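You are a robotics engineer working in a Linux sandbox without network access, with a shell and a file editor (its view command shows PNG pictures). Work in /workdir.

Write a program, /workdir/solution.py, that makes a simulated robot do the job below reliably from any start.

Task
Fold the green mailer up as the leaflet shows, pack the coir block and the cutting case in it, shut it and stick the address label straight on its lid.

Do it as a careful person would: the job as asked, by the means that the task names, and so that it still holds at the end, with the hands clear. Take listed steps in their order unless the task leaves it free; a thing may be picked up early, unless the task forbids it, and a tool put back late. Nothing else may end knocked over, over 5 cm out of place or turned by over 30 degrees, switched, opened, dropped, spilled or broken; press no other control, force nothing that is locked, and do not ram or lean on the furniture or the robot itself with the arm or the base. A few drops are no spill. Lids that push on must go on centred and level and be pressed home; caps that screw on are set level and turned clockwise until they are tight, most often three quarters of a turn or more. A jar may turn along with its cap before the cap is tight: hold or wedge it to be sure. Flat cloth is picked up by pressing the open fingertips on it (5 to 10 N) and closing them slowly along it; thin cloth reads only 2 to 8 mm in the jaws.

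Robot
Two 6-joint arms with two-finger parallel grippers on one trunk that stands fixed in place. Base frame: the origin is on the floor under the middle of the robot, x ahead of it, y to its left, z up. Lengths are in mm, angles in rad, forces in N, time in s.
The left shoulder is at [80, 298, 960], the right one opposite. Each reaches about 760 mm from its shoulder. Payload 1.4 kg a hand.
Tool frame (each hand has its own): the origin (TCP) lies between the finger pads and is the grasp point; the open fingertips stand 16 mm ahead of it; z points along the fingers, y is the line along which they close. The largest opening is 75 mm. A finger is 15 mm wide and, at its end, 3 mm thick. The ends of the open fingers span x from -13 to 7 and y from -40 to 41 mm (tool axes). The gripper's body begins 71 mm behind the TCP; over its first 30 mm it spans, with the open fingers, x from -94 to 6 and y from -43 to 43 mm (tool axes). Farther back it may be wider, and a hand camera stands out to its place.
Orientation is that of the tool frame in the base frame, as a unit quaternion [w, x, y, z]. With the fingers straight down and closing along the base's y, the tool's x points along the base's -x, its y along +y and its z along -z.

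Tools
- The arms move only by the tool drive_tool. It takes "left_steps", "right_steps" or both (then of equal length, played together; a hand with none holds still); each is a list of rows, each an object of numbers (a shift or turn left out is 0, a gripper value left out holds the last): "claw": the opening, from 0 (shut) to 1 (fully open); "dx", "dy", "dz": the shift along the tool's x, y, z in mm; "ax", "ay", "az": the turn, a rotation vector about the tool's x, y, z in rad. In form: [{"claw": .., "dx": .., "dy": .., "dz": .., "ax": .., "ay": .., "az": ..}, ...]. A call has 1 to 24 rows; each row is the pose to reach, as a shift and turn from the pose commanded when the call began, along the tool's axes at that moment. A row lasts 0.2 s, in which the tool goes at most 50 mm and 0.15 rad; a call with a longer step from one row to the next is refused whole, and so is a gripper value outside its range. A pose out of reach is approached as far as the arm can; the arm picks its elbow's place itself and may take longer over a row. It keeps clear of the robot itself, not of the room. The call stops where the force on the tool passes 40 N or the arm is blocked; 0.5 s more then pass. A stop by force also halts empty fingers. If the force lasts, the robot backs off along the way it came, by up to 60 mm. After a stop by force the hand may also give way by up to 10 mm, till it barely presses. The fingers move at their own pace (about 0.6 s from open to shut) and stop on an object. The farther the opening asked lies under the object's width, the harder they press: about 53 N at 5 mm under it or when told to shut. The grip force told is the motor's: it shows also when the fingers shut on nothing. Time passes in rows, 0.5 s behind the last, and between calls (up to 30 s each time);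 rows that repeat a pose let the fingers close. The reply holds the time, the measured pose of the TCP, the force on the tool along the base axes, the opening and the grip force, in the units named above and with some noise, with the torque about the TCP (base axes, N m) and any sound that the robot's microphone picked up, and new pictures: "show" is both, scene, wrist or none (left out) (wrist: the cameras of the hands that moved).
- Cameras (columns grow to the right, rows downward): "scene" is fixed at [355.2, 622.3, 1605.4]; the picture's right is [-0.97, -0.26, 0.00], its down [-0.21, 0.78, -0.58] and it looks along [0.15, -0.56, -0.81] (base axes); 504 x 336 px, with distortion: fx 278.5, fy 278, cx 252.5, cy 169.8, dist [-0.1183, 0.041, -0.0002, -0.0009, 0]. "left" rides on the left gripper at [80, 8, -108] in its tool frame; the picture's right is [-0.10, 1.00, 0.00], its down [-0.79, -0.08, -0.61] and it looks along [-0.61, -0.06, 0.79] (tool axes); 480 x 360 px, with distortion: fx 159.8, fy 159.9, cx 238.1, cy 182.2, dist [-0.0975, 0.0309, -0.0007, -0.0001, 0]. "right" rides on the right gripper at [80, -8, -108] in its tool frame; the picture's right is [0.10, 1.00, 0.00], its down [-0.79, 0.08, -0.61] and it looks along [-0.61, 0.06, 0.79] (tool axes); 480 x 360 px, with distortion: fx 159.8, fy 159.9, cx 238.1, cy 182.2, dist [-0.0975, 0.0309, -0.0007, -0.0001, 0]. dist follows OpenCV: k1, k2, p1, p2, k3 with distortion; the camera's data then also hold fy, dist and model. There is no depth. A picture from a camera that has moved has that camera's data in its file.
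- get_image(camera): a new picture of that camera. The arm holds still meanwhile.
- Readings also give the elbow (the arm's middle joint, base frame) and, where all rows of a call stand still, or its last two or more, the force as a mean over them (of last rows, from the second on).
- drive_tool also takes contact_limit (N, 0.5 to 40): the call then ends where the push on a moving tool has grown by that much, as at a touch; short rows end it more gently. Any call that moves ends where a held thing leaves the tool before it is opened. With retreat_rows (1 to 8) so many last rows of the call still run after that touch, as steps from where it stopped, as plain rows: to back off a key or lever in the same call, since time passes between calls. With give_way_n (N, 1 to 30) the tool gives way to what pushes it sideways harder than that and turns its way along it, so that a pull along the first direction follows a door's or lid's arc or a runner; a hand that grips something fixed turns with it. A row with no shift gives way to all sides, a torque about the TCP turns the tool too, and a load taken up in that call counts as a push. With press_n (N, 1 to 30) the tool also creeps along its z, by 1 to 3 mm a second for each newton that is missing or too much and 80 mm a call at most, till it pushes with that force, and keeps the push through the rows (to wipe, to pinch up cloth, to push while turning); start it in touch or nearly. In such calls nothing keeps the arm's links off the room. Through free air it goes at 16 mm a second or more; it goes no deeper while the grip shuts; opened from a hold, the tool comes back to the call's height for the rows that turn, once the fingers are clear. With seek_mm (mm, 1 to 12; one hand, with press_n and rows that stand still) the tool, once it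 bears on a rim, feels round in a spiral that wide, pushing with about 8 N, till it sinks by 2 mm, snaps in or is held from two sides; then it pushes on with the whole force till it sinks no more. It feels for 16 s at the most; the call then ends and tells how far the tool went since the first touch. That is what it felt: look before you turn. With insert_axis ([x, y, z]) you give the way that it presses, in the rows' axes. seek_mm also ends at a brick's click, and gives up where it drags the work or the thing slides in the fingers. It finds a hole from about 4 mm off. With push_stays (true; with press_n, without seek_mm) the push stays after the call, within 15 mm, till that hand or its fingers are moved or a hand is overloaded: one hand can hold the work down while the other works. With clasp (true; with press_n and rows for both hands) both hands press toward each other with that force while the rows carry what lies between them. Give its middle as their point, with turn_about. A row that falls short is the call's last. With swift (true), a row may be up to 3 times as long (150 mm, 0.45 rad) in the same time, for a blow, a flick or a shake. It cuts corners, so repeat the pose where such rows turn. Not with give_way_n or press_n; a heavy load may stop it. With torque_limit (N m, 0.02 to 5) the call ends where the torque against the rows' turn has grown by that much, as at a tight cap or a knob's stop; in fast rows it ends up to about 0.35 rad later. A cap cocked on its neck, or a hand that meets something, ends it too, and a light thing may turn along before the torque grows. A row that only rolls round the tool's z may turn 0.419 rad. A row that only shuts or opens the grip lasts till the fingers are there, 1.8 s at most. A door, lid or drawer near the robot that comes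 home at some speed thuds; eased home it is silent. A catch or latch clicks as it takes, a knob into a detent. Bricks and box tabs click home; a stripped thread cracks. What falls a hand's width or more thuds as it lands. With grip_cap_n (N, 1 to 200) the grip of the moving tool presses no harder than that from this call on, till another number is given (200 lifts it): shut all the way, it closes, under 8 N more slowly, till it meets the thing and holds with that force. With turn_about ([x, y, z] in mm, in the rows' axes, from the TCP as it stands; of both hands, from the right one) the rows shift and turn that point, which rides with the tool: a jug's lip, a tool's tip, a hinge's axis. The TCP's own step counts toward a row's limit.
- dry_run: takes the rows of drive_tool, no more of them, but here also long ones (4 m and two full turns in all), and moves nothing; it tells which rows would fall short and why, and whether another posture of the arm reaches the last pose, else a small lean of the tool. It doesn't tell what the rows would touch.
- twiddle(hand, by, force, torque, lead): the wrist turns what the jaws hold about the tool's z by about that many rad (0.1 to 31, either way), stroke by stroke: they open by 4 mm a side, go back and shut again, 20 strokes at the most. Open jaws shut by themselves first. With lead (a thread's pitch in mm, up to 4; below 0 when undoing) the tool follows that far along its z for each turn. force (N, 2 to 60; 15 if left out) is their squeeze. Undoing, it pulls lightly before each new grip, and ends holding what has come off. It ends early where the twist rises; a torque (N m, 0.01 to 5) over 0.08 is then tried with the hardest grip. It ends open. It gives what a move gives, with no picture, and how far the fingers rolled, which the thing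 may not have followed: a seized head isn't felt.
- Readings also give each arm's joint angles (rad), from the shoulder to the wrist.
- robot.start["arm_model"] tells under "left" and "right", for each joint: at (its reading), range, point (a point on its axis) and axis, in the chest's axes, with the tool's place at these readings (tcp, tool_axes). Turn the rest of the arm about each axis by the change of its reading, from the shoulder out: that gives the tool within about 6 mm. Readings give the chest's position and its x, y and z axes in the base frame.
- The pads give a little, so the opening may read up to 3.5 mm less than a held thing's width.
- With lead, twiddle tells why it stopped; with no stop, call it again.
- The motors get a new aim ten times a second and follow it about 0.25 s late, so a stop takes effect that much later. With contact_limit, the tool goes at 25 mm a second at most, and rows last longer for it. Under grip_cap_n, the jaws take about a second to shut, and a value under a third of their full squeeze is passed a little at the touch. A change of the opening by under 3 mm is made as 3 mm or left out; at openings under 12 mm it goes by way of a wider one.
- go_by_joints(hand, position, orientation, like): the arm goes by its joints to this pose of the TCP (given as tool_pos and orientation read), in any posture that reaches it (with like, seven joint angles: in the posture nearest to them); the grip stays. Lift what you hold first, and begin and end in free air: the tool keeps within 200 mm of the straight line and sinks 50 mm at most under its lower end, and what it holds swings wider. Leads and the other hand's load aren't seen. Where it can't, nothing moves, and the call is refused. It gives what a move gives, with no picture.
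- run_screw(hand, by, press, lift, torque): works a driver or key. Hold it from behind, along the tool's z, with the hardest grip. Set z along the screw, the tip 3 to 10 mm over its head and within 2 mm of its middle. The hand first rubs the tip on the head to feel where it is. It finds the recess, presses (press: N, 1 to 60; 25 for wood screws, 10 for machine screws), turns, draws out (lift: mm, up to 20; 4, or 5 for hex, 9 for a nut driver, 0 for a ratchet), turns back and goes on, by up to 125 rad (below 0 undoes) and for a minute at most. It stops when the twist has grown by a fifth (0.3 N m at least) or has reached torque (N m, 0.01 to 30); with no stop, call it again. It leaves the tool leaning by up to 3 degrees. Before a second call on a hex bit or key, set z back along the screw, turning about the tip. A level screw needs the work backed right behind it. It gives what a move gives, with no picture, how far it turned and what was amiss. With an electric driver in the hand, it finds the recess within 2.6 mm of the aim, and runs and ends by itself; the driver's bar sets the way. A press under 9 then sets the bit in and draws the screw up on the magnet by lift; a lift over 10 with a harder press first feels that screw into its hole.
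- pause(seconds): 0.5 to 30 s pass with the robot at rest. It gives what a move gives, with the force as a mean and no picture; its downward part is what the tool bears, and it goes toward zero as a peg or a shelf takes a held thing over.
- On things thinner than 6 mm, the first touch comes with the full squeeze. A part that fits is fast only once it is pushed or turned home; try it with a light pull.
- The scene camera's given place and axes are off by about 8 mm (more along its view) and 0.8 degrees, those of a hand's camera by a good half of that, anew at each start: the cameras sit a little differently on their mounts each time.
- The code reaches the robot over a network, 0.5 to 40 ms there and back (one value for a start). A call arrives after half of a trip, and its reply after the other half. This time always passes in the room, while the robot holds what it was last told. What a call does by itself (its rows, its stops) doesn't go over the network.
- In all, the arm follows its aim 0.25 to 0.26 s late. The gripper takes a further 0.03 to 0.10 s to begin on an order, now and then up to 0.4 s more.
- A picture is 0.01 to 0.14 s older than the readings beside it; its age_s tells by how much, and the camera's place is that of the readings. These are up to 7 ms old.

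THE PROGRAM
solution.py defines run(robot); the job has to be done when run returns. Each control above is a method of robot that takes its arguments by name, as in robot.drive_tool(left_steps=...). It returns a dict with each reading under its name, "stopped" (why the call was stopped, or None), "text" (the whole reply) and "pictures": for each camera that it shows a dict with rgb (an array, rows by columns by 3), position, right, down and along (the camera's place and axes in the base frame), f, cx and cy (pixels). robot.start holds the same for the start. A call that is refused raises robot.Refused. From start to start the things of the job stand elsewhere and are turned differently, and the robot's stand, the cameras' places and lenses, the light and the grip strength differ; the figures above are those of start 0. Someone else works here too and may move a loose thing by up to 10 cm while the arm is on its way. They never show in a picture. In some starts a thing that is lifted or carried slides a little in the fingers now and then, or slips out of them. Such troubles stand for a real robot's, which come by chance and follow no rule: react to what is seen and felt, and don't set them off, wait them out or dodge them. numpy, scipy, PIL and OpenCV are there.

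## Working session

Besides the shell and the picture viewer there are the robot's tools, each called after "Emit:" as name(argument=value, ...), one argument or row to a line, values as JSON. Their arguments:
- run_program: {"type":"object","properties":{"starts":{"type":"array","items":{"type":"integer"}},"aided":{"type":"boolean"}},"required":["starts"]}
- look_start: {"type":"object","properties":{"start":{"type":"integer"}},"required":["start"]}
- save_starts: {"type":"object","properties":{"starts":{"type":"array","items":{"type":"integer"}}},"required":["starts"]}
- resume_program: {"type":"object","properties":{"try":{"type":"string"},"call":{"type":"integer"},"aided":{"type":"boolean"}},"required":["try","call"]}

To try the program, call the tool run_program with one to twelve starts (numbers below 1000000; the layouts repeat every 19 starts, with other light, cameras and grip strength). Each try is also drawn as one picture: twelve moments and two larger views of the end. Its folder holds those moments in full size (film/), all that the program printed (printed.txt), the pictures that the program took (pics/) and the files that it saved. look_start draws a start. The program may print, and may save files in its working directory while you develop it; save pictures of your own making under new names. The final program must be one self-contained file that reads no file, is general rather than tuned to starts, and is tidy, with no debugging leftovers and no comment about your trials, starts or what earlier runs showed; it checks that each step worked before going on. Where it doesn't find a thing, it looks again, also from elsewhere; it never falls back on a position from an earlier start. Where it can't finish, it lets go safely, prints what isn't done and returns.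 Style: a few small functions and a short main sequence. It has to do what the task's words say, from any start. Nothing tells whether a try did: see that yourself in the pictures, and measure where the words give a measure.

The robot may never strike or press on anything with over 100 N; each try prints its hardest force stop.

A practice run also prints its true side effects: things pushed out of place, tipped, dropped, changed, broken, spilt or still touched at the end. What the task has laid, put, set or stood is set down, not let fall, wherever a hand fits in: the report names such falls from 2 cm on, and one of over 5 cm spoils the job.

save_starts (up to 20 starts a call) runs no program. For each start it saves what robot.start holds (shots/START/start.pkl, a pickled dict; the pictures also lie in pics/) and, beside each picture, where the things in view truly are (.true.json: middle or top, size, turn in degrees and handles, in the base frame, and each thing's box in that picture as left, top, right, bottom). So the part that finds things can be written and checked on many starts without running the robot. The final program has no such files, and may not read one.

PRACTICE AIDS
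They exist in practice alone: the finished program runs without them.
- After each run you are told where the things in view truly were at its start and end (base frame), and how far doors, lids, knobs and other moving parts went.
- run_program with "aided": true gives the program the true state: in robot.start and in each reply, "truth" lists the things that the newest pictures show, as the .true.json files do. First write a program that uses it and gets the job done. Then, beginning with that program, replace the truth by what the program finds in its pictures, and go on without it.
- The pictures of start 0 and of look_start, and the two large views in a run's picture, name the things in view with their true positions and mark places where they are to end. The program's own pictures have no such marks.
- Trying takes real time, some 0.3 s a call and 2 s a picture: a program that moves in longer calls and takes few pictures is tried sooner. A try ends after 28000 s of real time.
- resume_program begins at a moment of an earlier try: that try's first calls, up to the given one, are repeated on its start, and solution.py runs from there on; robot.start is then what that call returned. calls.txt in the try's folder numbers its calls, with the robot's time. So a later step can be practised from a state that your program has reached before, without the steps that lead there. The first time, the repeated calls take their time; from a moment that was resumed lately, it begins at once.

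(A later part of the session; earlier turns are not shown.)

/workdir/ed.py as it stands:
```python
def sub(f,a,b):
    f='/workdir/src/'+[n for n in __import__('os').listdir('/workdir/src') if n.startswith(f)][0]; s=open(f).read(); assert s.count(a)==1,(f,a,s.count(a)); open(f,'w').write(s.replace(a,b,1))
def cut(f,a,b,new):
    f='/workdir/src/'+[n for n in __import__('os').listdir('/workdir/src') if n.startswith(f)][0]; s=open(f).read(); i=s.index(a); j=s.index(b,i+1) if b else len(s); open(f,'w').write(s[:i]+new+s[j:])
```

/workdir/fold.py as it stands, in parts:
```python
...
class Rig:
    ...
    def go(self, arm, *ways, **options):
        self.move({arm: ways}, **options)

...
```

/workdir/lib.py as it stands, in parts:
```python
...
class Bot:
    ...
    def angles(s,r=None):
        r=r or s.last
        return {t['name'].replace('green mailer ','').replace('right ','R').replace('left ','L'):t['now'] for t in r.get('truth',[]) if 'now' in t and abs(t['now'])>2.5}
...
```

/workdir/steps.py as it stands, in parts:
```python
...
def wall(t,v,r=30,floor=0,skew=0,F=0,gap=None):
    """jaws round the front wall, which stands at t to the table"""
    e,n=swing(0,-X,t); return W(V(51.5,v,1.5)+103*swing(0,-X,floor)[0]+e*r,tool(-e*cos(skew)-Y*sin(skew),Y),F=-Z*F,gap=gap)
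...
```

```bash
cd /workdir && cat src/8_sides.py
```

```text
# ---------------------------------------------------------------- ears and side walls

def on_ear(arm, end, wall, angle, r=38, up=0, off=5, force=0):
    """The shut fingertips behind an ear of the front wall (end -1) or the back wall (end 1)."""
    s, (along, inward) = arm.side, swing(end * X, wall)
    ear, normal = s * Y * cos(angle) + inward * sin(angle), inward * cos(angle) - s * Y * sin(angle)
    leans = ((-35, -22, -21), (32, 32, 22), (55, 68, 80)) if end > 0 else ((-35, -12, 0), (25, 30, 28), (60, 70, 75))
    lean_u, lean_v, roll = (np.interp(angle, (0, 90, 150), values) for values in leans)
    return Way(vec(51.5 * end, 92.4 * s, 1.5 + up) + 14 * along + r * ear - off * normal,
               aim(lean_u, lean_v * s, roll * s), 0, force * normal)


def fold_ear(rig, arm, wall):
    """Sweep an ear far into the box, so that it springs back to square."""
    end, name = 1 if wall == 'back' else -1, f'{arm.name} {wall} ear'
    rig.travel(arm, on_ear(arm, end, rig.angles[wall], -12, 100, 90, 14))
    rig.look(arm)
    way = partial(on_ear, arm, end, rig.angles[wall])
    rig.go(arm, way(-12, 60, 15, 14), way(-12, off=14))
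    rig.go(arm, *[way(angle, force=2 if angle < 30 else 1.2) for angle in (0, 25, 50, 70, 90, 110, 130, 152 + 2 * end)], step=10)
    rig.pause(4)
    rig.go(arm, way(125, force=1), way(100), way(80), way(80, up=70, off=40), step=12)
    rig.bend({name: 88})


def before_front(arm, angle, up=0, **more):
    along, inward = swing(-X, angle)
    return Way(vec(-51.5, 55 * arm.side, 1.5 + up) + 40 * along - 5 * inward, aim(-30, 20 * arm.side, -90 * arm.side), **more)


def seat_front(rig, arm):
    """Push the front wall upright."""
    rig.travel(arm, before_front(arm, 50, 70, gap=0))
    rig.go(arm, before_front(arm, 55), before_front(arm, 91, push=1.5 * X), step=8)
    rig.go(arm, before_front(arm, 60), before_front(arm, 60, 70), step=10)


def side_tool(arm, angle):
    return turn(X, -arm.side * np.interp(angle, (0, 90, 150), (48, 25, 0)))


def beside(arm, v, z):
    return Way(vec(-5, v * arm.side, z), side_tool(arm, 0) @ aim(-30), gap=0)


def under_side(arm, angle):
    """The shut fingertips under the end of a side panel, which stands at an angle."""
    along, inward = swing(arm.side * Y, angle)
    p = vec(-5, 95.7 * arm.side, 1.5) + 106 * along - (4 + 17 * np.tan(np.radians(max(47 - angle, 0)))) * inward
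    return Way(p, side_tool(arm, angle) @ aim(-30), push=1.6 * inward)


def fork(arm, angle):
    """One finger leads the inner wall over to an angle, while the other keeps outside the outer wall."""
    s, (along, inward) = arm.side, swing(arm.side * Y, angle)
    finger = vec(np.interp(angle, (130, 190), (-5, 26)), 94 * s, 62) + 37 * along - 3 * inward
    gap = np.interp(angle, (195, 230, 255), (118, 106, 100)) - finger[1] * s if angle > 180 else 60
    R = side_tool(arm, angle) @ aim(-np.interp(angle, (130, 190), (30, 44)))
    return Way(finger + s * R[:, 1] * gap / 2, R, gap,
               np.interp(angle, (90, 150), (2, 3.5)) * (inward if angle < 180 else -Z * cos(angle - 180)))


def astride(arm, z, u=26, lean=44, **more):
    """The jaws astride a side wall."""
    return Way(vec(u, 92 * arm.side, z), aim(-lean), **more)


def tilted_up(holder, hold):
    """The holding hand's waypoint that lifts the far side panel off the table."""
    pivot, R = 100 * holder.side * Y, turn(X, -8 * holder.side)
    return Way(pivot + R @ (hold.p - pivot) + (26 if holder.holds == 'flap' else 8) * Z, R @ hold.R)


def set_back(rig, angle):
    """Lead the held flap so that it stands at an angle to the floor as the right hand sees it."""
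    left = rig.left
    left.frame = flat(*rig.right.frame.p[:2], left.frame.yaw)
    left.frame.p += left.frame.R[:, 1] * (left.here().p[1] - on_flap(angle).p[1])
    rig.go(left, on_flap(angle, push=-7 * Z), step=6)
    rig.bend({'back': angle - 3})


def check_seat(holder):
    if holder.pose(holder.at).p[2] > holder.pose(holder.wanted).p[2] + 10:
        raise Trouble(f'the {holder.holds} has slid in the {holder.name} hand')


def raise_side(rig, arm):
    """Get a fingertip under the flat side panel, stand it up and lead its end in over the ears."""
    holder, side = rig.other(arm), arm.name + ' '
    hold = holder.here()
    rig.go(holder, Way(push=-Z), tilted_up(holder, hold))
    rig.go(arm, beside(arm, 245, 12), beside(arm, 200, 10), step=12)
    rig.go(holder, hold, step=10)
    check_seat(holder)
    rig.go(holder, Way(push=-8 * Z))
    rig.bend({side + 'outer': 7, side + 'top': 4, side + 'inner': 4}, 4)
    rig.look(arm, dict.fromkeys((side + 'outer', side + 'top', side + 'inner'), 0))
    if rig.angles[side + 'outer'] < 3:
        raise Trouble(f'the fingertips are not under the {side}side panel')
    if holder.holds == 'flap':
        set_back(rig, 91)
    rig.go(arm, *[under_side(arm, angle) for angle in (12, 25, 40, 55, 70, 85)], step=12)
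    rig.go(arm, *[fork(arm, angle) for angle in (92, 110, 130, 150)], step=8)
    rig.go(arm, *[fork(arm, angle) for angle in (165, 180, 195)], step=8)


def raise_curled_side(rig, arm):
    """Stand up a side panel that has been rolled before: the outer finger pushes, the inner one passes over it."""
    R = turn(X, -35 * arm.side) @ aim(-40)
    ways = [Way(vec(15, v * arm.side, z) - 33 * arm.side * R[:, 1], R, 66) for v, z in ((185, 90), (175, 35), (135, 35), (103, 45))]
    rig.travel(arm, ways[0])
    rig.go(arm, *ways[1:], fork(arm, 195), step=8)


def roll_side(rig, arm):
    """Raise a side panel and roll it over the ears."""
    side = arm.name + ' '
    rig.travel(arm, beside(arm, 250, 60))
    rig.look(arm)
    (raise_side if rig.angles[side + 'outer'] < 20 else raise_curled_side)(rig, arm)
    rig.bend({side + 'outer': 86, side + 'top': 75, side + 'inner': 35}, 15)
    rig.look(arm, dict.fromkeys((side + 'outer', side + 'top', side + 'inner'), 0))
    if rig.angles[side + 'outer'] < 60:
        raise Trouble(f'the {side}side panel did not come up')
    rig.go(arm, *[fork(arm, angle) for angle in (210, 225, 240)], step=8)
    rig.bend({side + part: 90 for part in ('outer', 'top', 'inner')}, 1)


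def lock_side(rig, arm):
    """Pinch the side wall, lifting its tab over the floor, and press its top down till the tab clicks in."""
    rig.heard = ''
    for rise in (8, 12, 6, 15):
        rig.go(arm, Way(vec(26, 90 * arm.side, 22), aim(-44), gap=28), step=8, grip_cap_n=200)
        rig.go(arm, *[astride(arm, 22 + rise * share, gap=gap, push=2 * Z) for share, gap in ((.4, 20), (.8, 14), (1, 10), (1, 0))])
        if arm.width < 7:
            break
        if arm.width > 11:
            continue
        rig.go(arm, Way(), Way(), grip_cap_n=4)
        rig.go(arm, astride(arm, 11), step=4)
        arm.lever = vec(6, 0, -77)
        for force in (5, 10, 15):
            rig.go(arm, Way(push=-force * Z))
        with suppress(Trouble):
            rig.go(arm, Way(push=-3 * Z, gap=24), Way(), grip_cap_n=200)
        arm.lever = NIL
        rig.go(arm, astride(arm, 25, 20, gap=24))
        if 'click' in rig.heard:
            return
    raise Trouble(f'the {arm.name} side wall did not click')


def on_wall(arm, **more):
    return astride(arm, 30, -5, 36, **more)


def side_work(arm):
    return ([on_ear(arm, end, 85, angle) for end in (-1, 1) for angle in (0, 90, 150)]
            + [beside(arm, 250, 12), under_side(arm, 45), under_side(arm, 88), fork(arm, 150), fork(arm, 195), astride(arm, 11)])


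def take_wall(rig, arm):
    if arm.holds != 'wall':
        rig.travel(arm, behind(on_wall(arm), 70, gap=36))
        rig.look(arm)
        rig.go(arm, behind(on_wall(arm), 55), on_wall(arm), step=15)
        pinch(rig, arm, 'wall', 8.6)


def fold_ears(rig, arm):
    for wall in ('back', 'front'):
        fold_ear(rig, arm, wall)
    if arm is rig.right:
        seat_front(rig, arm)
    rig.travel(arm, beside(arm, 250, 60))
    rig.look(arm)
    if min(rig.angles[f'{arm.name} {wall} ear'] for wall in ('back', 'front')) < 76 - 4 * rig.tries:
        raise Trouble(f'the {arm.name} ears did not stay in')


def fold_side(rig, arm):
    """Roll and lock a side wall, and keep hold of it."""
    roll_side(rig, arm)
    lock_side(rig, arm)
    rig.go(arm, on_wall(arm))
    pinch(rig, arm, 'wall', 8.6)


def fold_right_ears(rig):
    """Fold in the right ears, while the left hand holds the flap."""
    left, right = rig.arms
    take_flap(rig)
    work = {right: side_work(right) + [before_front(right, 55)], left: [on_flap(83), on_flap(89, -24), tilted_up(left, on_flap(90))]}
    rig.carry(left, best_spot(rig, flat(425, 140, 24), work))
    rig.go(left, Way(push=-7 * Z))
    rig.bend({'back': 78}, 10)
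    rig.travel(right, beside(right, 250, 100))
    rig.look(right)
    set_back(rig, 85)
    fold_ears(rig, right)


def fold_right_side(rig):
    if rig.angles['right outer'] < 78:
        take_flap(rig)
        set_back(rig, 91)
        fold_side(rig, rig.right)


def lean_lid_back(rig):
    """Bend the lid back a little, so that its wing is out of the left side panel's way."""
    left = rig.left
    take_wall(rig, rig.right)
    take_flap(rig)
    rig.go(left, on_flap(90), *[on_flap(89, lid, push=X) for lid in (-8, -16, -24)], step=10)
    rig.pause(3)
    rig.go(left, on_flap(89, -8), step=10)
    rig.bend({'lid': -8})
    let_go(rig, left, distance=80)
    rig.travel(left, Way((0, 260, 200), aim(-20, 30, 60)))


def fold_left_ears(rig):
    """Fold in the left ears, while the right hand holds the right side wall."""
    left, right = rig.arms
    take_wall(rig, right)
    work = {left: side_work(left), right: [on_wall(right), tilted_up(right, on_wall(right))]}
    rig.carry(right, best_spot(rig, flat(430, 110, -6), work))
    rig.go(right, Way(push=-8 * Z))
    fold_ears(rig, left)


def fold_left_side(rig):
    left, right = rig.arms
    if rig.angles['left outer'] < 78:
        take_wall(rig, right)
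        rig.go(right, Way(push=-8 * Z))
        fold_side(rig, left)
        let_go(rig, right, 36, 100)
    rig.bend({name: 90 for name in PANELS if name.split()[-1] in ('ear', 'front', 'back', 'outer', 'top', 'inner')}, 1.2)
    rest(rig, right)
```

```bash
cd /workdir && cat src/8p_lid.py src/8q_label.py
```

```text
# ---------------------------------------------------------------- packing and shutting

def turn_for_packing(rig):
    """Turn the box so that its front faces the things and its lid is out of the wrist's way."""
    left = rig.left
    take_wall(rig, left)
    inside = [Way(vec(u, 0, z), aim(0, 0, 90)) for u, z in ((0, 7), (0, 80), (-110, 20))]
    rig.carry(left, best_spot(rig, flat(440, 170, -105), {left: inside + [on_wall(left), behind(on_wall(left), 70)]}))
    let_go(rig, left, 36, 60)


def look_inside(rig, name, place):
    """The pose of a thing in the box, or None if it is not seen there."""
    left = rig.left
    rig.travel(left, Way((-105, 0, 130), aim(0, 0, 90), gap=2 * SIZES[name][1] + 13))
    pose, score = search_thing(rig.look(left), 'packed ' + name, levelled(left.frame) @ place, 40)
    return pose if score > 0.38 and name not in rig.things else None


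def fetch(rig, name, place):
    """Take a thing from the table and lay it into the box."""
    left, upright = rig.left, GRIPS[:2]
    before = levelled(left.frame) @ Pose(-110 * X, place.R)
    if plan_grip(rig, rig.things.get(name) or find_thing(rig, name), before, upright)[0] < 3:
        others = [rig.things[other].p for other in CONTENTS if other != name and other in rig.things]
        park(rig, name, max(parking_spots(rig), key=lambda spot: min([norm(spot.p - p) for p in others] + [99])))
    pose, grip, before = hover(rig, name, before, upright)
    pick(rig, name, pose, grip)
    bring(rig, grip, pose, before)
    rig.go(left, Way((-105, 0, 76)), Way((*place.p[:2], 76)))
    rig.settle(left)
    set_down(rig, name, grip, Pose(left.frame(place.p + 3 * Y), before.R))


def shift(rig, name, pose, goal):
    """Set a thing right that lies in the box."""
    _, grip, goal = plan_grip(rig, goal, goal, GRIPS[:2])
    pose = Pose(pose.p, turn(Z, wrap(pose.yaw - goal.yaw, 180)) @ goal.R)
    rig.go(rig.left, Way(75 * Z, grip.R), frame=pose)
    pick(rig, name, pose, grip)
    rig.go(rig.left, Way(grip.p + 10 * Z), frame=pose, step=5)
    set_down(rig, name, grip, goal)


def pack(rig, name, height, leeway):
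    """Lay a thing into the middle of the box, clear of where the lid's wings come down."""
    place = Pose(vec(-1, -8, height), turn(Z, 90))
    if look_inside(rig, name, place) is None:
        fetch(rig, name, place)
    for _ in range(3):
        pose = look_inside(rig, name, place)
        goal = levelled(rig.left.frame) @ place
        if pose is None or (abs(goal.inverse(pose.p)[:2]) < (leeway, 14)).all() and abs(wrap(pose.yaw - goal.yaw, 180)) < 15:
            return
        shift(rig, name, pose, goal)


def pack_block(rig):
    pack(rig, 'coir block', 3, 14)


def pack_case(rig):
    pack(rig, 'cutting case', 20, 7)


def wing_tool(arm):
    lean = 70 if arm.side > 0 else 52
    return tool(vec(0, -arm.side * sin(lean), -cos(lean)), -Z)


def on_wing(arm, angle, force=0, behind_lid=7, r=33):
    """One finger leads a wing round to an angle, while the other keeps behind the upright lid."""
    along, inward = arm.side * Y * cos(angle) - X * sin(angle), -X * cos(angle) - arm.side * Y * sin(angle)
    finger = vec(51.5, 85 * arm.side, 108) + r * along - np.interp(angle, (0, 90), (4, 2)) * inward
    gap = max(53 + behind_lid - finger[0], 14)
    return Way(finger + X * gap / 2, wing_tool(arm), gap, force * inward)


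def lid_frame(rig, arm):
    """The mailer's frame, shifted and tipped along with the lid from where that stands upright."""
    seen = card_points(arm.frame, rig.angles, vec(158, 0, 1.5)[None])[0]
    R = arm.frame.R @ turn(Y, -rig.angles['lid'] * (rig.angles['lid'] > 15))
    return Pose(seen - R @ vec(51.5, 0, 108), R)


def beside_lid(arm, **more):
    """The jaws round the lid's side, where its wing comes to lie."""
    return Way(vec(51.5, 60 * arm.side, 108), wing_tool(arm), **more)


def take_lid(rig, arm):
    way = beside_lid(arm, gap=40)
    rig.travel(arm, behind(way, 88), lid_frame(rig, arm))
    rig.look(arm)
    rig.go(arm, behind(way, 80), way, frame=lid_frame(rig, arm))
    pinch(rig, arm, 'lid')
    rig.go(arm, Way(way.p))
    rig.bend({'lid': 0})


def squeezing(arm, gap):
    """Waypoints that lay a half folded wing against the lid and squeeze both together to a gap."""
    return [on_wing(arm, 145, 0, 5), on_wing(arm, 158, 0, 3), Way((52 - max(gap, 5) / 2, 52 * arm.side, 108), gap=gap), Way()]


def fold_wing(rig, arm, gap):
    """Fold a wing against the lid, which the other hand holds."""
    way = partial(on_wing, arm)
    rig.go(rig.other(arm), Way(push=-6 * Z))
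    rig.travel(arm, behind(way(-18), 55), lid_frame(rig, arm))
    rig.look(arm)
    lid = lid_frame(rig, arm)
    rig.go(arm, behind(way(-18), 45), way(-18), frame=lid)
    rig.go(arm, way(0, 6), way(20, 6, r=36), way(40, 5, r=38), frame=lid, step=8)
    rig.go(arm, *[way(angle, 4.5) for angle in (70, 90, 110)], way(130), frame=lid, step=8)
    rig.go(arm, *squeezing(arm, gap), frame=lid, step=8, grip_cap_n=25)
    rig.pause(6)


def press_wings_in(rig):
    """Press both folded wings in at once, so that the box stays where it is, till the left one lies against the lid."""
    left, right = rig.arms
    for arm in rig.arms:
        rig.travel(arm, behind(on_wing(arm, 75), 55), lid_frame(rig, arm))
        rig.look(arm)
    lid = lid_frame(rig, left)
    rig.move({arm: [behind(on_wing(arm, 75), 45), on_wing(arm, 75), on_wing(arm, 90, 1), on_wing(arm, 110, 2),
                    on_wing(arm, 130, 2), *squeezing(arm, gap)] for arm, gap in ((left, 0), (right, 18))}, lid, 8, grip_cap_n=25)
    let_go(rig, right, 20)
    rest(rig, right)


def take_left_wing(rig):
    """Get the lid into the left hand, together with its wing, which is folded against it."""
    left, right = rig.arms
    if left.holds == 'lid':
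        return
    if rig.angles['right wing'] > 45:
        press_wings_in(rig)
    else:
        take_lid(rig, right)
        if left.holds:
            let_go(rig, left, 36, 80)
        fold_wing(rig, left, 0)
    pinch(rig, left, 'lid', 7)
    rig.bend({'left wing': 172}, 1)
    if right.holds:
        let_go(rig, right, 30, 85)


def turn_for_shutting(rig):
    """Turn the box back, so that each hand has a wing on its side; dragged, it would shake its contents about."""
    left = rig.left
    take_wall(rig, left)
    work = {arm: [behind(on_wing(arm, -18), 55), on_wing(arm, 90), on_wing(arm, 172)] for arm in rig.arms}
    work[left].append(on_wall(left))
    rig.carry(left, best_spot(rig, flat(445, 10, -2), work), lift=16)


def fold_wings(rig):
    right = rig.right
    take_left_wing(rig)
    fold_wing(rig, right, 18)
    let_go(rig, right, 20)
    rig.bend({'right wing': 94})
    review(rig, ['right wing'])
    if rig.angles['right wing'] < 45:
        raise Trouble('the right wing did not stay in')
    rig.bend({'right wing': 93}, 1)


def holding_lid(arm, angle, **more):
    hinge, R = vec(51.5, 0, 60.8), turn(Y, -angle)
    return Way(hinge + R @ vec(-2, 52 * arm.side, 47.2), R @ wing_tool(arm), **more)


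def on_lid(lid, flap, r, lean, off=4, force=0):
    """The right fingertips on the flap (r > 0 from its hinge) or on the lid (r < 0)."""
    along, inward = swing(X, 90 + lid + flap * (r > 0))
    p = vec(51.5, 0, 60.8) + 99.4 * swing(X, 90 + lid)[0] + r * along - off * inward
    return Way(p, aim(-lean, -20, 75), 0, force * inward)


def bend_flap(rig, *stages):
    """The right hand presses the flap round, while the left holds the lid against that."""
    pushing = [on_lid(*stage, force=6 if stage[1] < 70 else 7.5 + rig.tries) for stage in stages]
    holding = [holding_lid(rig.left, stage[0]) for stage in stages]
    for push, hold in zip(pushing, holding):
        against = -push.push * vec(1, 1, 0)
        hold.push, hold.twist = against - 4 * Z, np.cross(push.p - hold.p, against) * Z * 1.5
    rig.move({rig.left: holding, rig.right: pushing}, step=8)


def tuck_flap(rig):
    """Bend the flap and lead it in behind the front wall."""
    left, right = rig.arms
    work = {left: [holding_lid(left, 0), holding_lid(left, 67), behind(holding_lid(left, 60), 100)],
            right: [on_lid(45, 0, 44, 10, 50), on_lid(40, 116, 34, 36), on_lid(67, 116, 28, 40), on_lid(90, 0, -30, 10)]}
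    take_left_wing(rig)
    rig.go(left, *[holding_lid(left, angle) for angle in np.linspace(rig.angles['lid'], 0, 4)[1:]], step=10)
    rig.bend({'lid': 0})
    rig.carry(left, best_spot(rig, flat(485, 5, 2), work))
    rig.go(left, *[holding_lid(left, angle, push=-5 * Z) for angle in (0, 15, 30, 45)], step=10)
    rig.bend({'lid': 45}, 8)
    rig.travel(right, on_lid(45, 0, 44, 10, 50))
    rig.look(right)
    rig.go(right, on_lid(45, 0, 44, 10, 6), step=12)
    bend_flap(rig, (45, 10, 44, 10), (45, 30, 44, 12), (45, 55, 43, 15))
    bend_flap(rig, (42, 80, 42, 25), (40, 102, 41, 32), (40, 122, 40, 36))
    bend_flap(rig, (50, 122, 39, 38), (57, 122, 37, 40))
    bend_flap(rig, (62, 120, 33, 40), (67, 116, 29, 40))
    rig.move({left: [holding_lid(left, 67, push=-4 * Z)], right: [on_lid(67, 100, 25, 40, 14)]})
    rig.go(right, Way((-65, 0, 125), aim(-25, -20, 75)), Way((-20, 0, 125)), on_lid(64, 0, -30, 10, 18), step=12)
    rig.bend({'lid': 66, 'flap': 103})
    rig.look(right, {'lid': 62, 'flap': 55})
    if rig.angles['flap'] < 85:
        raise Trouble('the flap did not go in')


def shut_lid(rig):
    """Tuck the flap, let the left wing spring out over the contents, then press the lid home."""
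    left, right = rig.arms
    tuck_flap(rig)
    angle = 64 + np.clip(67 - rig.angles['lid'], -2, 3)
    rig.go(right, on_lid(64, 0, -30, 10, force=1.5), step=6)
    rig.go(left, holding_lid(left, angle), step=4)
    left.holds = None
    out = holding_lid(left, angle, gap=14)
    rig.go(left, out, behind(out, 45, gap=24), behind(holding_lid(left, 60), 100), step=10)
    rig.go(right, *[on_lid(angle, 0, -30, 10, force=4) for angle in (75, 83, 90)], on_lid(90, 0, -30, 10, force=8), step=8)
    rig.pause(5)
    home = right.frame.inverse(right.pose(right.at).p)[2] < 72
    lift_off(rig, right, 80)
    rest(rig, left)
    rig.bend({'left wing': 100}, 1)
    rig.bend({'lid': 88, 'flap': 90})
    rig.look(right, {'lid': 66, 'flap': 103}, {'lid': 46, 'flap': 68})
    if rig.angles['lid'] < (60 if home else 80):
        raise Trouble('the lid did not stay shut')
    rig.bend({'lid': 91, 'flap': 88}, 1)


# ---------------------------------------------------------------- the label

LID_TOP = 61


@dataclass
class LabelHold:
    """How the right hand takes the label: at its left (1) or right (-1) free corner, and how it is turned."""
    corner: int
    heading: float
    roll: float
    pitch: float
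    flip: float                                              # the label's turn on the lid

    @property
    def place(self):
        return Pose(LID_TOP * Z, turn(Z, self.flip))

    def way(self, pitch, z=0, **more):
        return Way(vec(-25, 42 * self.corner, z), turn(Z, self.heading) @ aim(pitch - 90, 0, self.roll), **more)

    def laying(self, z=5, **more):
        return self.way(13 + abs(self.heading) / 8, z, **more)

    def hanging(self, z):
        """The label's pose while it hangs from the fingers, which are at a height."""
        way = self.laying(0)
        R = turn(unit(np.cross(way.p, Z)), 10) @ turn(np.cross(Z, way.R[:, 2]) / norm(way.R[:2, 2]), 13 + abs(self.heading) / 8)
        return Pose(way.p + z * Z - R @ way.p, R)

    def peeling(self, outer=0):
        """The grip, and waypoints that lift the label off from there, its short edge first."""
        grip = self.way(self.pitch, gap=15 + self.pitch / 3)
        grip.p += outer * vec(-0.4, self.corner, 0)
        lifts = ((1, 0, 5, 8), (2, 1, 10, 18), (4, 2, 16, 28), (6, 4, 24, 26), (10, 6, 36, 15), (12, 12, 52, 0), (8, 16, 70, 0))
        return grip, [Way(grip.p + vec(u, -self.corner * v, z + self.pitch / 6),
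                          grip.R @ turn(Z, roll * self.corner * cos(self.heading))) for u, v, z, roll in lifts]


def plan_label(rig, label):
    """The hold with which the right arm best reaches both the feeder and the lid."""
    right, box = rig.right, cKDTree(card_points(rig.right.frame, rig.angles))

    def merit(hold):
        grip, lifts = hold.peeling()
        spare = [ease(rig, right, way, label) for way in (grip, behind(grip, 35), lifts[2], lifts[-1])]
        lids = [right.frame @ hold.place @ Pose(NIL, turn(Z, skew)) for skew in (-8, 8)]
        spare += [ease(rig, right, way, *lids) for way in (hold.laying(), behind(hold.laying(), 20))]
        spare += [clearance(right.spheres(right.joints(label(way.p), label.R @ way.R), 20), box).min() / 2 + 4
                  for way in (grip, lifts[2])]
        return 2 * min(*spare, 6) - abs(hold.heading + 5 * hold.corner) / 30 - hold.pitch / 6 - hold.flip / 180

    options = product((-1, 1), range(-15, 91, 15), (-90, 90), (15, 22, 30, 38, 45), (0, 180))
    return max((LabelHold(corner, -corner * skew, *rest) for corner, skew, *rest in options), key=merit)


def peel(rig, label, grip, lifts):
    """Pinch the label and lift it; if it clings to the feeder, let it go again."""
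    right = rig.right
    rig.go(right, behind(grip, 30), grip, frame=label, step=10)
    rig.go(right, Way(gap=0), Way(), grip_cap_n=200)
    rig.go(right, *lifts[:5], Way(), Way(), frame=label, step=4)
    if right.pose(right.at).p[2] < right.pose(right.wanted).p[2] - 15:
        rig.go(right, lifts[1], replace(grip, gap=0), grip, Way(), behind(grip, 35), frame=label, step=6)
        return False
    rig.go(right, *lifts[5:], frame=label, step=6)
    return True


def take_label(rig):
    """Peel the label off its feeder by a corner."""
    right, label = rig.right, find_thing(rig, 'label')
    over = ROOM.inverse(label.p) + 30 * unit((label.p - shoulder(right.side)) * vec(1, 1, 0)) + 90 * Z
    rig.travel(right, Way(over, outstretched(right, label.p), gap=20), ROOM)
    label, score = search_thing(rig.view(right), 'label', label, 40, 30)
    if score < 0.45:
        raise Trouble('the label could not be made out')
    rig.feeder = feeder_points(label)
    rig.label_hold = plan_label(rig, label)
    tries = [rig.label_hold.peeling(outer) for outer in (0, 4, 7)]
    rig.travel(right, behind(tries[0][0], 35), label)
    rig.settle(right)
    for grip, lifts in tries:
        if peel(rig, label, grip, lifts):
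            right.holds, right.grasped = 'label', 0
            return
    raise Trouble('the label did not come off the feeder')


def label_offset(view, expected):
    """How the label lies in its own plane, relative to where it is expected."""
    view.pose = ROOM @ expected.inverse @ view.pose
    pose, score = search_thing(view, 'label on green', ROOM, 24, 35)
    if score < 0.45:
        raise Trouble('the label was not seen over the lid')
    return ROOM.inverse @ pose


OVER_LID = Way(vec(75, -8, 140), aim(-25, 25, 60), gap=0)


def lay_label(rig, hold):
    """Set the label straight over the lid and lower it; return the frame in which the hand then is."""
    left, right = rig.arms
    frame = levelled(right.frame) @ hold.place
    rig.travel(right, hold.laying(80), frame)
    rig.travel(left, OVER_LID)
    for _ in range(2):
        rig.go(right, hold.laying(72), hold.laying(64), frame=frame, step=6)
        offset = label_offset(rig.look(left), frame @ hold.hanging(64))
        frame = levelled(left.frame) @ hold.place @ offset.inverse
    with suppress(Trouble):                                  # from here on the label sticks
        rig.go(right, hold.laying(64), hold.laying(8), frame=frame, step=6)
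        offset = label_offset(rig.look(left), frame @ Pose(2 * Z, np.eye(3)))
        better = levelled(left.frame) @ hold.place @ offset.inverse
        if norm((better.p - frame.p)[:2]) > 8 or abs(wrap(better.yaw - frame.yaw)) > 2.5:
            frame = better
            rig.go(right, hold.laying(8), frame=frame, step=6)
            rig.look(left)
    return frame


def dab(point, force=6):
    return [Way(vec(*point, 20)), *touch_down(vec(*point, 1))[1:], Way(push=-force * Z), Way(push=-force * Z)]


def leave_label(rig, hold, frame):
    """Open the right fingers and draw them out from under the label's corner, backwards if the arm can."""
    right, way = rig.right, hold.laying(7, gap=8)
    right.holds = None
    with suppress(Trouble):
        rig.go(right, way, Way(), frame=frame)
    exits = [unit(share * hold.corner * Y - way.R[:, 2]) for share in (0, 1, 4)]
    out = max(exits, key=lambda out: min(ease(rig, right, Way(way.p + 30 * out, way.R), frame), 2))
    for shift in (15 * out, 28 * out, 45 * out + 20 * Z):
        with suppress(Trouble):
            rig.go(right, Way(way.p + shift), frame=frame, step=5)


def stick_label(rig):
    """Lay the label on the lid, pin it with the left fingertips and let go."""
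    left = rig.left
    if rig.right.holds != 'label':
        take_label(rig)
    hold = rig.label_hold
    frame = lay_label(rig, hold)
    pin = (22, -10 * hold.corner)
    with suppress(Trouble):
        rig.go(rig.right, hold.laying(), frame=frame, step=4)
        rig.go(left, Way(hold.place((*pin, 45)), aim(-2, 26, 60)))
        rig.go(left, *dab(pin), Way(push=-3 * Z), frame=levelled(left.frame) @ hold.place)
    leave_label(rig, hold, frame)


def smooth_label(rig):
    """Dab the label down all over, and see that it lies straight."""
    left, place = rig.left, rig.label_hold.place
    lift_off(rig, left, 30)
    rig.travel(left, Way((40, 110, 150), aim(-2, 26, 60), gap=0))
    rest(rig, rig.right)
    for point in ((0, 0), (25, -38), (25, 38), (0, 38), (0, -38), (-25, 0), (-25, -38), (-25, 38)):
        with suppress(Trouble):
            rig.go(left, *dab(point), Way(), Way(vec(*point, 20)), frame=levelled(left.frame) @ place)
    rig.travel(left, OVER_LID)
    offset = label_offset(rig.look(left), levelled(left.frame) @ place)
    rest(rig, left)
    if abs(offset.yaw) > 5:
        print('Not done: the label is not straight')
```

```bash
cd /workdir && cat > tmp/e4.py <<'EOF'
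from ed import *
sub('8_', '''def fork(arm, angle):
    """One finger leads the inner wall over to an angle, while the other keeps outside the outer wall."""''',
'''def fork(arm, angle, outside=118):
    """One finger leads the inner wall over to an angle, while the other keeps outside the outer wall."""''')
sub('8_', "gap = np.interp(angle, (195, 230, 255), (118, 106, 100)) - finger[1] * s if angle > 180 else 60",
 "gap = min(np.interp(angle, (195, 230, 255), (118, 106, 100)), outside) - finger[1] * s if angle > 180 else 60")
sub('8_', "    rig.go(arm, *ways[1:], fork(arm, 195), step=8)\n", "    rig.go(arm, *ways[1:], fork(arm, 195, 98), step=8)\n")
sub('8_', '''    (raise_side if rig.angles[side + 'outer'] < 20 else raise_curled_side)(rig, arm)
''', '''    curled = rig.angles[side + 'outer'] > 20
    (raise_curled_side if curled else raise_side)(rig, arm)
''')
sub('8_', "    rig.go(arm, *[fork(arm, angle) for angle in (210, 225, 240)], step=8)\n",
 "    rig.go(arm, *[fork(arm, angle, 98 if curled else 118) for angle in (210, 225, 240)], step=8)\n")
sub('8_', "        if arm.width < 7:\n            break\n", "        if not 7 < arm.width < 35:\n            break\n")
EOF
PYTHONPATH=. python3 tmp/e4.py; ./ll 097 | cut -c1-200 | grep -E 'LOOK|THING|!!|=====|TROUBLE' | tail -50; cat devlib.py | head -150
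```

```text
===== crease_walls call 82 91s
85 LOOK stroke l 0.93/175 [359 109 -1] -1.5 tilt [-0.1 -0.2] err [0.1 -0. ] 0.2
89 LOOK stroke l 0.81/167 [365 92 -3] 11.7 tilt [-0.3 0.2] err [0.4 1. ] -0.4
92 LOOK stroke l 0.96/137 [367 92 -1] 12.1 tilt [-0.4 -0.1] err [2.5 0.7] 0.0
96 LOOK stroke l 0.98/205 [382 52 -1] 55.4 tilt [-0.1 0. ] err [1.1 0.7] 0.2
99 LOOK stroke l 0.98/184 [381 52 -1] 55.3 tilt [-0.2 0.2] err [-0.1 0.8] 0.1
103 LOOK stroke l 0.98/214 [396 91 -1] 60.6 tilt [-0.1 0.4] err [-0.2 0.5] -0.1
105 LOOK rock_blank r 0.94/172 [397 88 -2] 60.3 tilt [0. -0.1] err [0.2 -2.8] -0.3
115 LOOK crease_walls l 0.92/153 [397 95 2] 62.1 tilt [-0.3 -0.1] err [1.4 -1. ] 0.1 floor:9/? front:15/13 back:8/7
118 LOOK crease_walls l 0.92/150 [421 89 2] 53.2 tilt [0.1 -0.1] err [1.9 -0.5] -0.0 floor:9/? front:16/13 back:8/6
TROUBLE injected after lift_off crease_walls:1203 g:10
134 LOOK review l 0.79/171 [422 87 1] 52.7 tilt [-0.6 0. ] err [-0.4 -3.4] 0.0 floor:16/? front:5/4 back:16/17
135 LOOK review l 0.81/173 [422 86 1] 52.7 tilt [-0.5 -0. ] err [-0.5 -3.6] 0.1 floor:17/? front:3/4 back:16/17
136 LOOK review l 0.80/171 [422 86 1] 52.8 tilt [-0.5 -0. ] err [-0.4 -3.7] 0.1 floor:17/? front:3/4 back:16/17
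145 LOOK crease_walls l 0.93/154 [425 89 1] 52.9 tilt [-0.5 0. ] err [1.6 -1.9] -0.1 floor:13/? front:11/8 back:16/17
148 LOOK crease_walls l 0.93/152 [424 85 1] 51.1 tilt [-0.4 -0. ] err [0.9 -1.9] 0.1 floor:14/? front:9/8 back:17/17
===== fold_front call 160 252s
162 LOOK fold_front l 0.95/221 [429 84 1] 50.1 tilt [-0.4 -0. ] err [-0.1 -3.8] 0.5 floor:20/? front:35/38 back:19/19
170 LOOK fold_front l 0.93/186 [466 23 0] 65.4 tilt [-0.4 -0. ] err [1.6 -3.6] 0.3 floor:19/? front:86/85 back:19/18 Lfear:-12/-12 Rfear:-13/-12
===== fold_back call 170 288s
174 LOOK fold_back r 0.95/139 [465 23 -1] 65.3 tilt [0.2 0. ] err [-0.3 -3.7] 0.2 floor:19/? front:85/85 back:18/18 Lfear:-12/-12 Rfear:-12/-12
178 LOOK take_flap l 0.92/123 [463 25 1] 65.4 tilt [-0.4 0.2] err [-0.1 0.7] 0.2 front:86/85 back:18/18 Lfear:-12/-12 Rfear:-12/-12
TROUBLE injected after take_flap fold_back:1257 g:10
191 LOOK review l 0.90/190 [464 20 2] 64.7 tilt [-0.1 -0. ] err [0.6 -5.6] 0.2 floor:18/? front:93/84 back:18/18 Lfear:-14/-12 Rfear:-13/-12
192 LOOK review l 0.91/191 [464 20 2] 64.7 tilt [-0.1 -0.1] err [0.5 -5.6] 0.2 floor:18/? front:95/84 back:18/18 Lfear:-15/-12 Rfear:-13/-12
193 LOOK review l 0.91/191 [464 20 2] 64.7 tilt [-0.1 -0.1] err [0.6 -5.6] 0.2 floor:18/? front:95/84 back:18/18 Lfear:-15/-12 Rfear:-13/-12
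199 LOOK fold_back r 0.97/140 [463 22 -1] 64.9 tilt [0.2 0.1] err [-0.4 -4.1] 0.4 floor:18/? front:87/84 back:18/18 Lfear:-15/-12 Rfear:-13/-12
203 LOOK take_flap l 0.87/121 [462 25 2] 65.5 tilt [-0.5 0.1] err [-0.4 1.8] 1.0 front:86/84 back:19/18 Lfear:-15/-12 Rfear:-13/-12
TROUBLE injected after lift_off fold_back:1259 g:10
218 LOOK review l 0.97/256 [456 -41 2] 93.2 tilt [-0.2 0.1] err [3.9 -12.7] 0.3 floor:38/? front:85/82 back:35/38 Lfear:-12/-12 Rfear:-14/-12
219 LOOK review l 0.96/255 [455 -41 2] 93.2 tilt [-0.2 0.1] err [3.6 -12.7] 0.3 floor:38/? front:85/82 back:36/38 Lfear:-12/-12 Rfear:-13/-12
220 LOOK review l 0.95/254 [455 -41 1] 93.2 tilt [-0.1 -0.1] err [3.5 -12.7] 0.3 floor:38/? front:85/82 back:36/38 Lfear:-12/-12 Rfear:-13/-12
227 LOOK fold_back r 0.97/119 [450 -26 0] 96.0 tilt [0.3 0. ] err [1. -13.9] 0.2 floor:39/? front:84/83 back:38/38 Lfear:-12/-12 Rfear:-13/-12
TROUBLE no free way for the right arm fold_back:1255 press:1050 travel:673 travel_to_joints:681 find_route:799
237 LOOK review l 0.87/163 [454 -21 2] 97.8 tilt [0. -0.1] err [4.5 -15. ] 0.3 floor:38/? front:83/83 back:37/38 Lfear:-11/-12 Rfear:-11/-12
238 LOOK review l 0.83/164 [453 -21 2] 97.7 tilt [0. 0.1] err [4.5 -15. ] 0.3 floor:38/? front:83/83 back:38/38 Lfear:-12/-12 Rfear:-10/-12
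239 LOOK review l 0.86/164 [453 -21 2] 97.7 tilt [0. -0.1] err [4.5 -15. ] 0.3 floor:39/? front:82/83 back:37/38 Lfear:-12/-12 Rfear:-10/-12
246 LOOK fold_back r 0.96/126 [452 -19 0] 97.8 tilt [0.2 0. ] err [2.6 -11.7] 0.5 floor:37/? front:82/83 back:39/38 Lfear:-12/-12 Rfear:-11/-12
250 LOOK take_flap l 0.76/112 [445 -17 5] 97.8 tilt [0.1 0.4] err [-5.6 1.2] 0.3 front:85/83 back:39/38 Lfear:-12/? Rfear:-11/-12
254 !! left hand out of reach, approached as far as the arm can: row 17 (row 17: the arm would meet the other arm; short by 13.0 mm and 0.07 rad) the left forearm leant on something, up to 11 N
TROUBLE a pose was out of reach fold_back:1258 go:668 move:665 play:647
255 !! the left forearm leant on something, up to 9 N
256 !! the right forearm leant on something, up to 9 N
257 !! the left forearm leant on something, up to 10 N
TROUBLE the mailer was not seen review:1982


# ======== development harness (not part of the final program)
import pickle, sys, time, traceback
np.set_printoptions(precision=1, suppress=True, linewidth=220)
PEND = ['']; RES = ['']; LOG = None; NCALL = [0]; TRUTH = {}; DATA = dict(moves=[], shots=[]); T0 = time.time()
def say(*a): print(*a, file=LOG, flush=True)
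def where():
    f = sys._getframe(2); names = []
    while f:
        if f.f_code.co_name not in ('play', 'move', 'go', 'travel_to_joints', '<listcomp>', '_play', 'call', '_call', 'view', 'attempt', '<lambda>'): names.append(f'{f.f_code.co_name}')
        if len(names) == 2: break
        f = f.f_back
    return '<'.join(names)
SHORT = lambda k: k.replace('green mailer ', '').replace('right ', 'R').replace('left ', 'L').replace(' wall', '').replace('wall ', '').replace('front ear', 'fear').replace('back ear', 'bear').replace('tuck ', '').replace('lid wing', 'wing')
def truth_pose(T):
    loc = {'Louter': (0, 95.7, 1, 0), 'Router': (0, -95.7, -1, 0), 'front': (-51.5, 0, 1, -90), 'back': (51.5, 0, -1, -90)}
    ks = [k for k in loc if k in T]
    if not ks: return None
    yaw = np.degrees(np.angle(sum(np.exp(1j * np.radians(bearing(np.array(T[k]['axis']) * loc[k][2]) + loc[k][3])) for k in ks)))
    c = [np.array(T[k]['pivot']) - turn(Z, yaw) @ vec(*loc[k][:2], 0) for k in ks] + ([np.array(T['green mailer']['centre'])] if 'green mailer' in T else [])
    return flat(*np.mean(c, 0)[:2], yaw)
def truth_text():
    p = truth_pose(TRUTH)
    return ' '.join(f'{k}:{t["now"]:.0f}' for k, t in TRUTH.items() if abs(t.get('now', 0)) > 2.5 and not (abs(t['now'] - 89) < 4 and k[1:] in ('outer', 'inner', 'top', 'fear', 'bear'))) + (f' @{p.p[:2].round().astype(int)} {p.yaw:.1f}' if p else '') + (f' tilt {TRUTH["green mailer"]["tilt"]}' if TRUTH.get('green mailer', {}).get('tilt') else '')
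_call0, _play0 = Rig.call, Rig.play
def _call(rig, control, **kw):
    if control == 'drive_tool' and any(k in where() for k in CFG.get('show', ())) and not where().startswith('travel'): kw['show'] = 'wrist'
    NCALL[0] += 1; r = _call0(rig, control, **kw)
    if r.get('pictures'): TRUTH.clear(); TRUTH.update({SHORT(t['name']): t for t in r.get('truth', [])})
    extra = [l[:170] for l in r['text'].split('\n') if not l.startswith(('left_', 'right_', 'chest', 'time_s', 'pictures', 'truth')) and 'joints allow' not in l and 'stops so far' not in l and l.strip() not in ('', 'taken')]
    if extra: say(NCALL[0], '!!', *extra, *([f"{k} {r[k]}" for k in ('left_tool_pos', 'left_contact_force', 'left_joint angles', 'right_tool_pos', 'right_contact_force', 'right_joint angles')] if r.get('stopped') else []))
    PEND[0] = ('| ' + truth_text()) if 'show' in kw and TRUTH else ''
    for cam, pic in (r.get('pictures') or {}).items(): cv2.imwrite(f'c{NCALL[0]:03d}_{cam}.jpg', pic['rgb'][..., ::-1], [1, 97])
    if control == 'get_image' and kw['camera'] != 'scene':
        a = rig.left if kw['camera'] == 'left' else rig.right; DATA['shots'].append((NCALL[0], a.name, a.q, a.drift, truth_pose(TRUTH), dict(TRUTH), a.pose(a.at) @ a.mount, a.frame, dict(rig.angles), where(), {k: v for k, v in r['pictures'][a.name].items() if k in ('f', 'fy', 'cx', 'cy', 'dist')}))
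    return r
def _play(rig, plans, **kw):
    _play0(rig, plans, **kw)
    for a in plans:
        DATA['moves'].append((NCALL[0], a.name, a.wanted, a.sent, a.q, a.drift, norm(a.push), where()))
        g, m = a.frame.inverse @ a.pose(a.wanted), a.frame.inverse @ a.pose(a.q)
        if not CFG.get('quiet') or not any(k in where() for k in CFG['quiet']):
            say(NCALL[0], where().split('<')[0], a.name[0], g.p.round().astype(int), 'd', (m.p - g.p).round().astype(int), *(['w', a.width] if abs(a.width - a.gap) > 1.2 else []), PEND[0] if a is list(plans)[-1] else '')
Rig.call, Rig.play = _call, _play
def run(robot):
    global LOG
    if CFG.get('resume'): robot.start['pictures'] = {k: dict(position=NIL, right=X, down=Y, along=Z) for k in ('left', 'right')}
    LOG = open('log.txt', 'w'); rig = Rig(robot); names = [s.__name__ for s in STEPS]; first = 0
    if CFG.get('resume'):
        f = CFG['resume']
        if not isinstance(f, str): f = min(f, key=lambda f: sum(norm(d['q'] - a.q) for a, d in zip(rig.arms, pickle.load(open(f'/workdir/runs/{f}.pkl', 'rb'))[0]['arms'])))
        RES[0] = f; rig.end = 660; say('resume', f); state, NCALL[0] = pickle.load(open(f'/workdir/runs/{f}.pkl', 'rb')); first = CFG.get('first') or f.split('/')[1].split('-')[0]; first = names.index(first.get(f, f.split('/')[1]) if isinstance(first, dict) else first)
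        for a, d in zip(rig.arms, state.pop('arms')): a.__dict__.update(unpack(d))
        a0, d0 = rig.angles, rig.doubts; rig.__dict__.update(unpack(state)); rig.angles, rig.doubts = {**a0, **rig.angles}, {**d0, **rig.doubts}
    try:
        for step in list(STEPS)[first:]:
            state = pack_({k: v for k, v in rig.__dict__.items() if k not in ('robot', 'arms', 'left', 'right', 'heard')}); state['arms'] = [pack_(a.__dict__) for a in rig.arms]
            pickle.dump((state, NCALL[0]), open(step.__name__ + '.pkl', 'wb')); say('=====', step.__name__, 'call', NCALL[0], f'{time.time() - T0:.0f}s')
            if step.__name__ == CFG.get('stop'): break
            if not attempt(rig, step): say('GAVE UP'); print('GAVE UP', step.__name__); break
    except Exception as e:
        say('FAILED', repr(e)[:300], *[f'{f.name}:{f.lineno}' for f in traceback.extract_tb(e.__traceback__)[1:]]); print('FAILED', step.__name__, repr(e)[:200])
    say('end', NCALL[0], f'{time.time() - T0:.0f}s')
    pickle.dump(pack_(DATA), open('data.pkl', 'wb'))
def pack_(x):
    if isinstance(x, LabelHold): return ('Hold', x.__dict__)
    if isinstance(x, Pose): return ('Pose', x.p, x.R)
    if isinstance(x, dict): return {k: pack_(v) for k, v in x.items()}
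    if type(x) in (list, tuple): return type(x)(pack_(v) for v in x)
    return x
def unpack(x):
    if type(x) is tuple and len(x) == 2 and isinstance(x[0], str) and x[0] == 'Hold': return LabelHold(**x[1])
    if type(x) is tuple and len(x) == 3 and isinstance(x[0], str) and x[0] == 'Pose': return Pose(x[1], x[2])
    if isinstance(x, dict): return {k: unpack(v) for k, v in x.items()}
    if type(x) in (list, tuple): return type(x)(unpack(v) for v in x)
    return x
_solve0 = solve_calibration
def solve_calibration(rig, shots):
    DATA['cal'] = ([[(q, v.pose) for q, v in t] for t in shots], [a.mount for a in rig.arms]); r = _solve0(rig, shots)
    say('cal', [len(s) for s in shots], round(r, 2), rig.left.frame.p, round(rig.left.frame.yaw, 1), truth_text(), *[(a.offset * 1000).round().astype(int) for a in rig.arms], *[a.shift for a in rig.arms]); return r

_look0 = Rig.look
def _look(rig, arm, *a, **k):
    FITS.clear(); view = _look0(rig, arm, *a, **k); SEEN[0] = max(FITS, key=Sighting.worth); len(a) and say('   options', *[f'{x.match:.2f}/{x.count}' for x in FITS[:len(a) + 1]]); f = arm.frame; t = truth_pose(TRUTH)
    say(NCALL[0], 'LOOK', where().split('<')[0], arm.name[0], f'{SEEN[0].match:.2f}/{SEEN[0].count}', (f.p - vec(0, 0, TABLE)).round().astype(int), f'{f.yaw:.1f}', 'tilt', turn_of(levelled(f).R.T @ f.R)[:2], *([] if t is None else ['err', (f.p - t.p)[:2], round(wrap(f.yaw - t.yaw), 1)]),
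        *[f'{SHORT(k)}:{v:.0f}/{TRUTH.get(SHORT(k), {}).get("now", np.nan):.0f}'.replace('nan', '?') for k, v in rig.angles.items() if abs(v) > 3 or abs(TRUTH.get(SHORT(k), {}).get('now', 0)) > 3])
    return view
Rig.look = _look
_offset0 = label_offset
def label_offset(view, expected):
    r = _offset0(view, expected); t = TRUTH.get('address label'); seen = expected @ r
    if t: say('   label seen', seen.p.round(), round(seen.yaw, 1), 'true', t['centre'], t['yaw'], t.get('tilt'), 'box', truth_text())
    return r
SEEN = [None]; FITS = []; _fit0, _search0, _thing0, _spot0 = fit_mailer, search_mailer, search_thing, best_spot
def fit_mailer(*a, **k): SEEN[0] = _fit0(*a, **k); FITS.append(SEEN[0]); return SEEN[0]
def search_mailer(*a, **k):
    old = SEEN[0]; r = _search0(*a, **k); SEEN[0] = r
    if 'look' in where(): say('   searched', round(old.match, 2), old.count, '->', round(r.match, 2), r.count)
    return r
def search_thing(view, name, *a, **k):
    p, s = _thing0(view, name, *a, **k); t = TRUTH.get(name.replace('label', 'address label').replace('packed ', ''))
    say(NCALL[0], 'THING', name, p.p[:2].round(), round(p.yaw), round(s, 2), *(['err', p.p[:2] - t['centre'][:2], round(wrap(p.yaw - t['yaw'], 90), 1)] if t else [])); return p, s
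def best_spot(rig, near, *a, **k):
    r = _spot0(rig, near, *a, **k); say('   spot', where(), r.p[:2].round(), round(r.yaw), 'edge', round(rig.edge)); return r
_plan0 = plan_label
def plan_label(*a): r = _plan0(*a); say('  ', r); return r
_withdraw0 = withdraw
def withdraw(rig):
    e = sys.exc_info()[1]; say('TROUBLE', str(e)[:120], *[f'{f.name}:{f.lineno}' for f in traceback.extract_tb(e.__traceback__)[1:] if f.name[0] != '_']); _withdraw0(rig)
_mt0 = measure_table
def measure_table(rig, views): _mt0(rig, views); say('table', round(rig.edge), round(rig.end))
exec(CFG.get('hack', ''))
```

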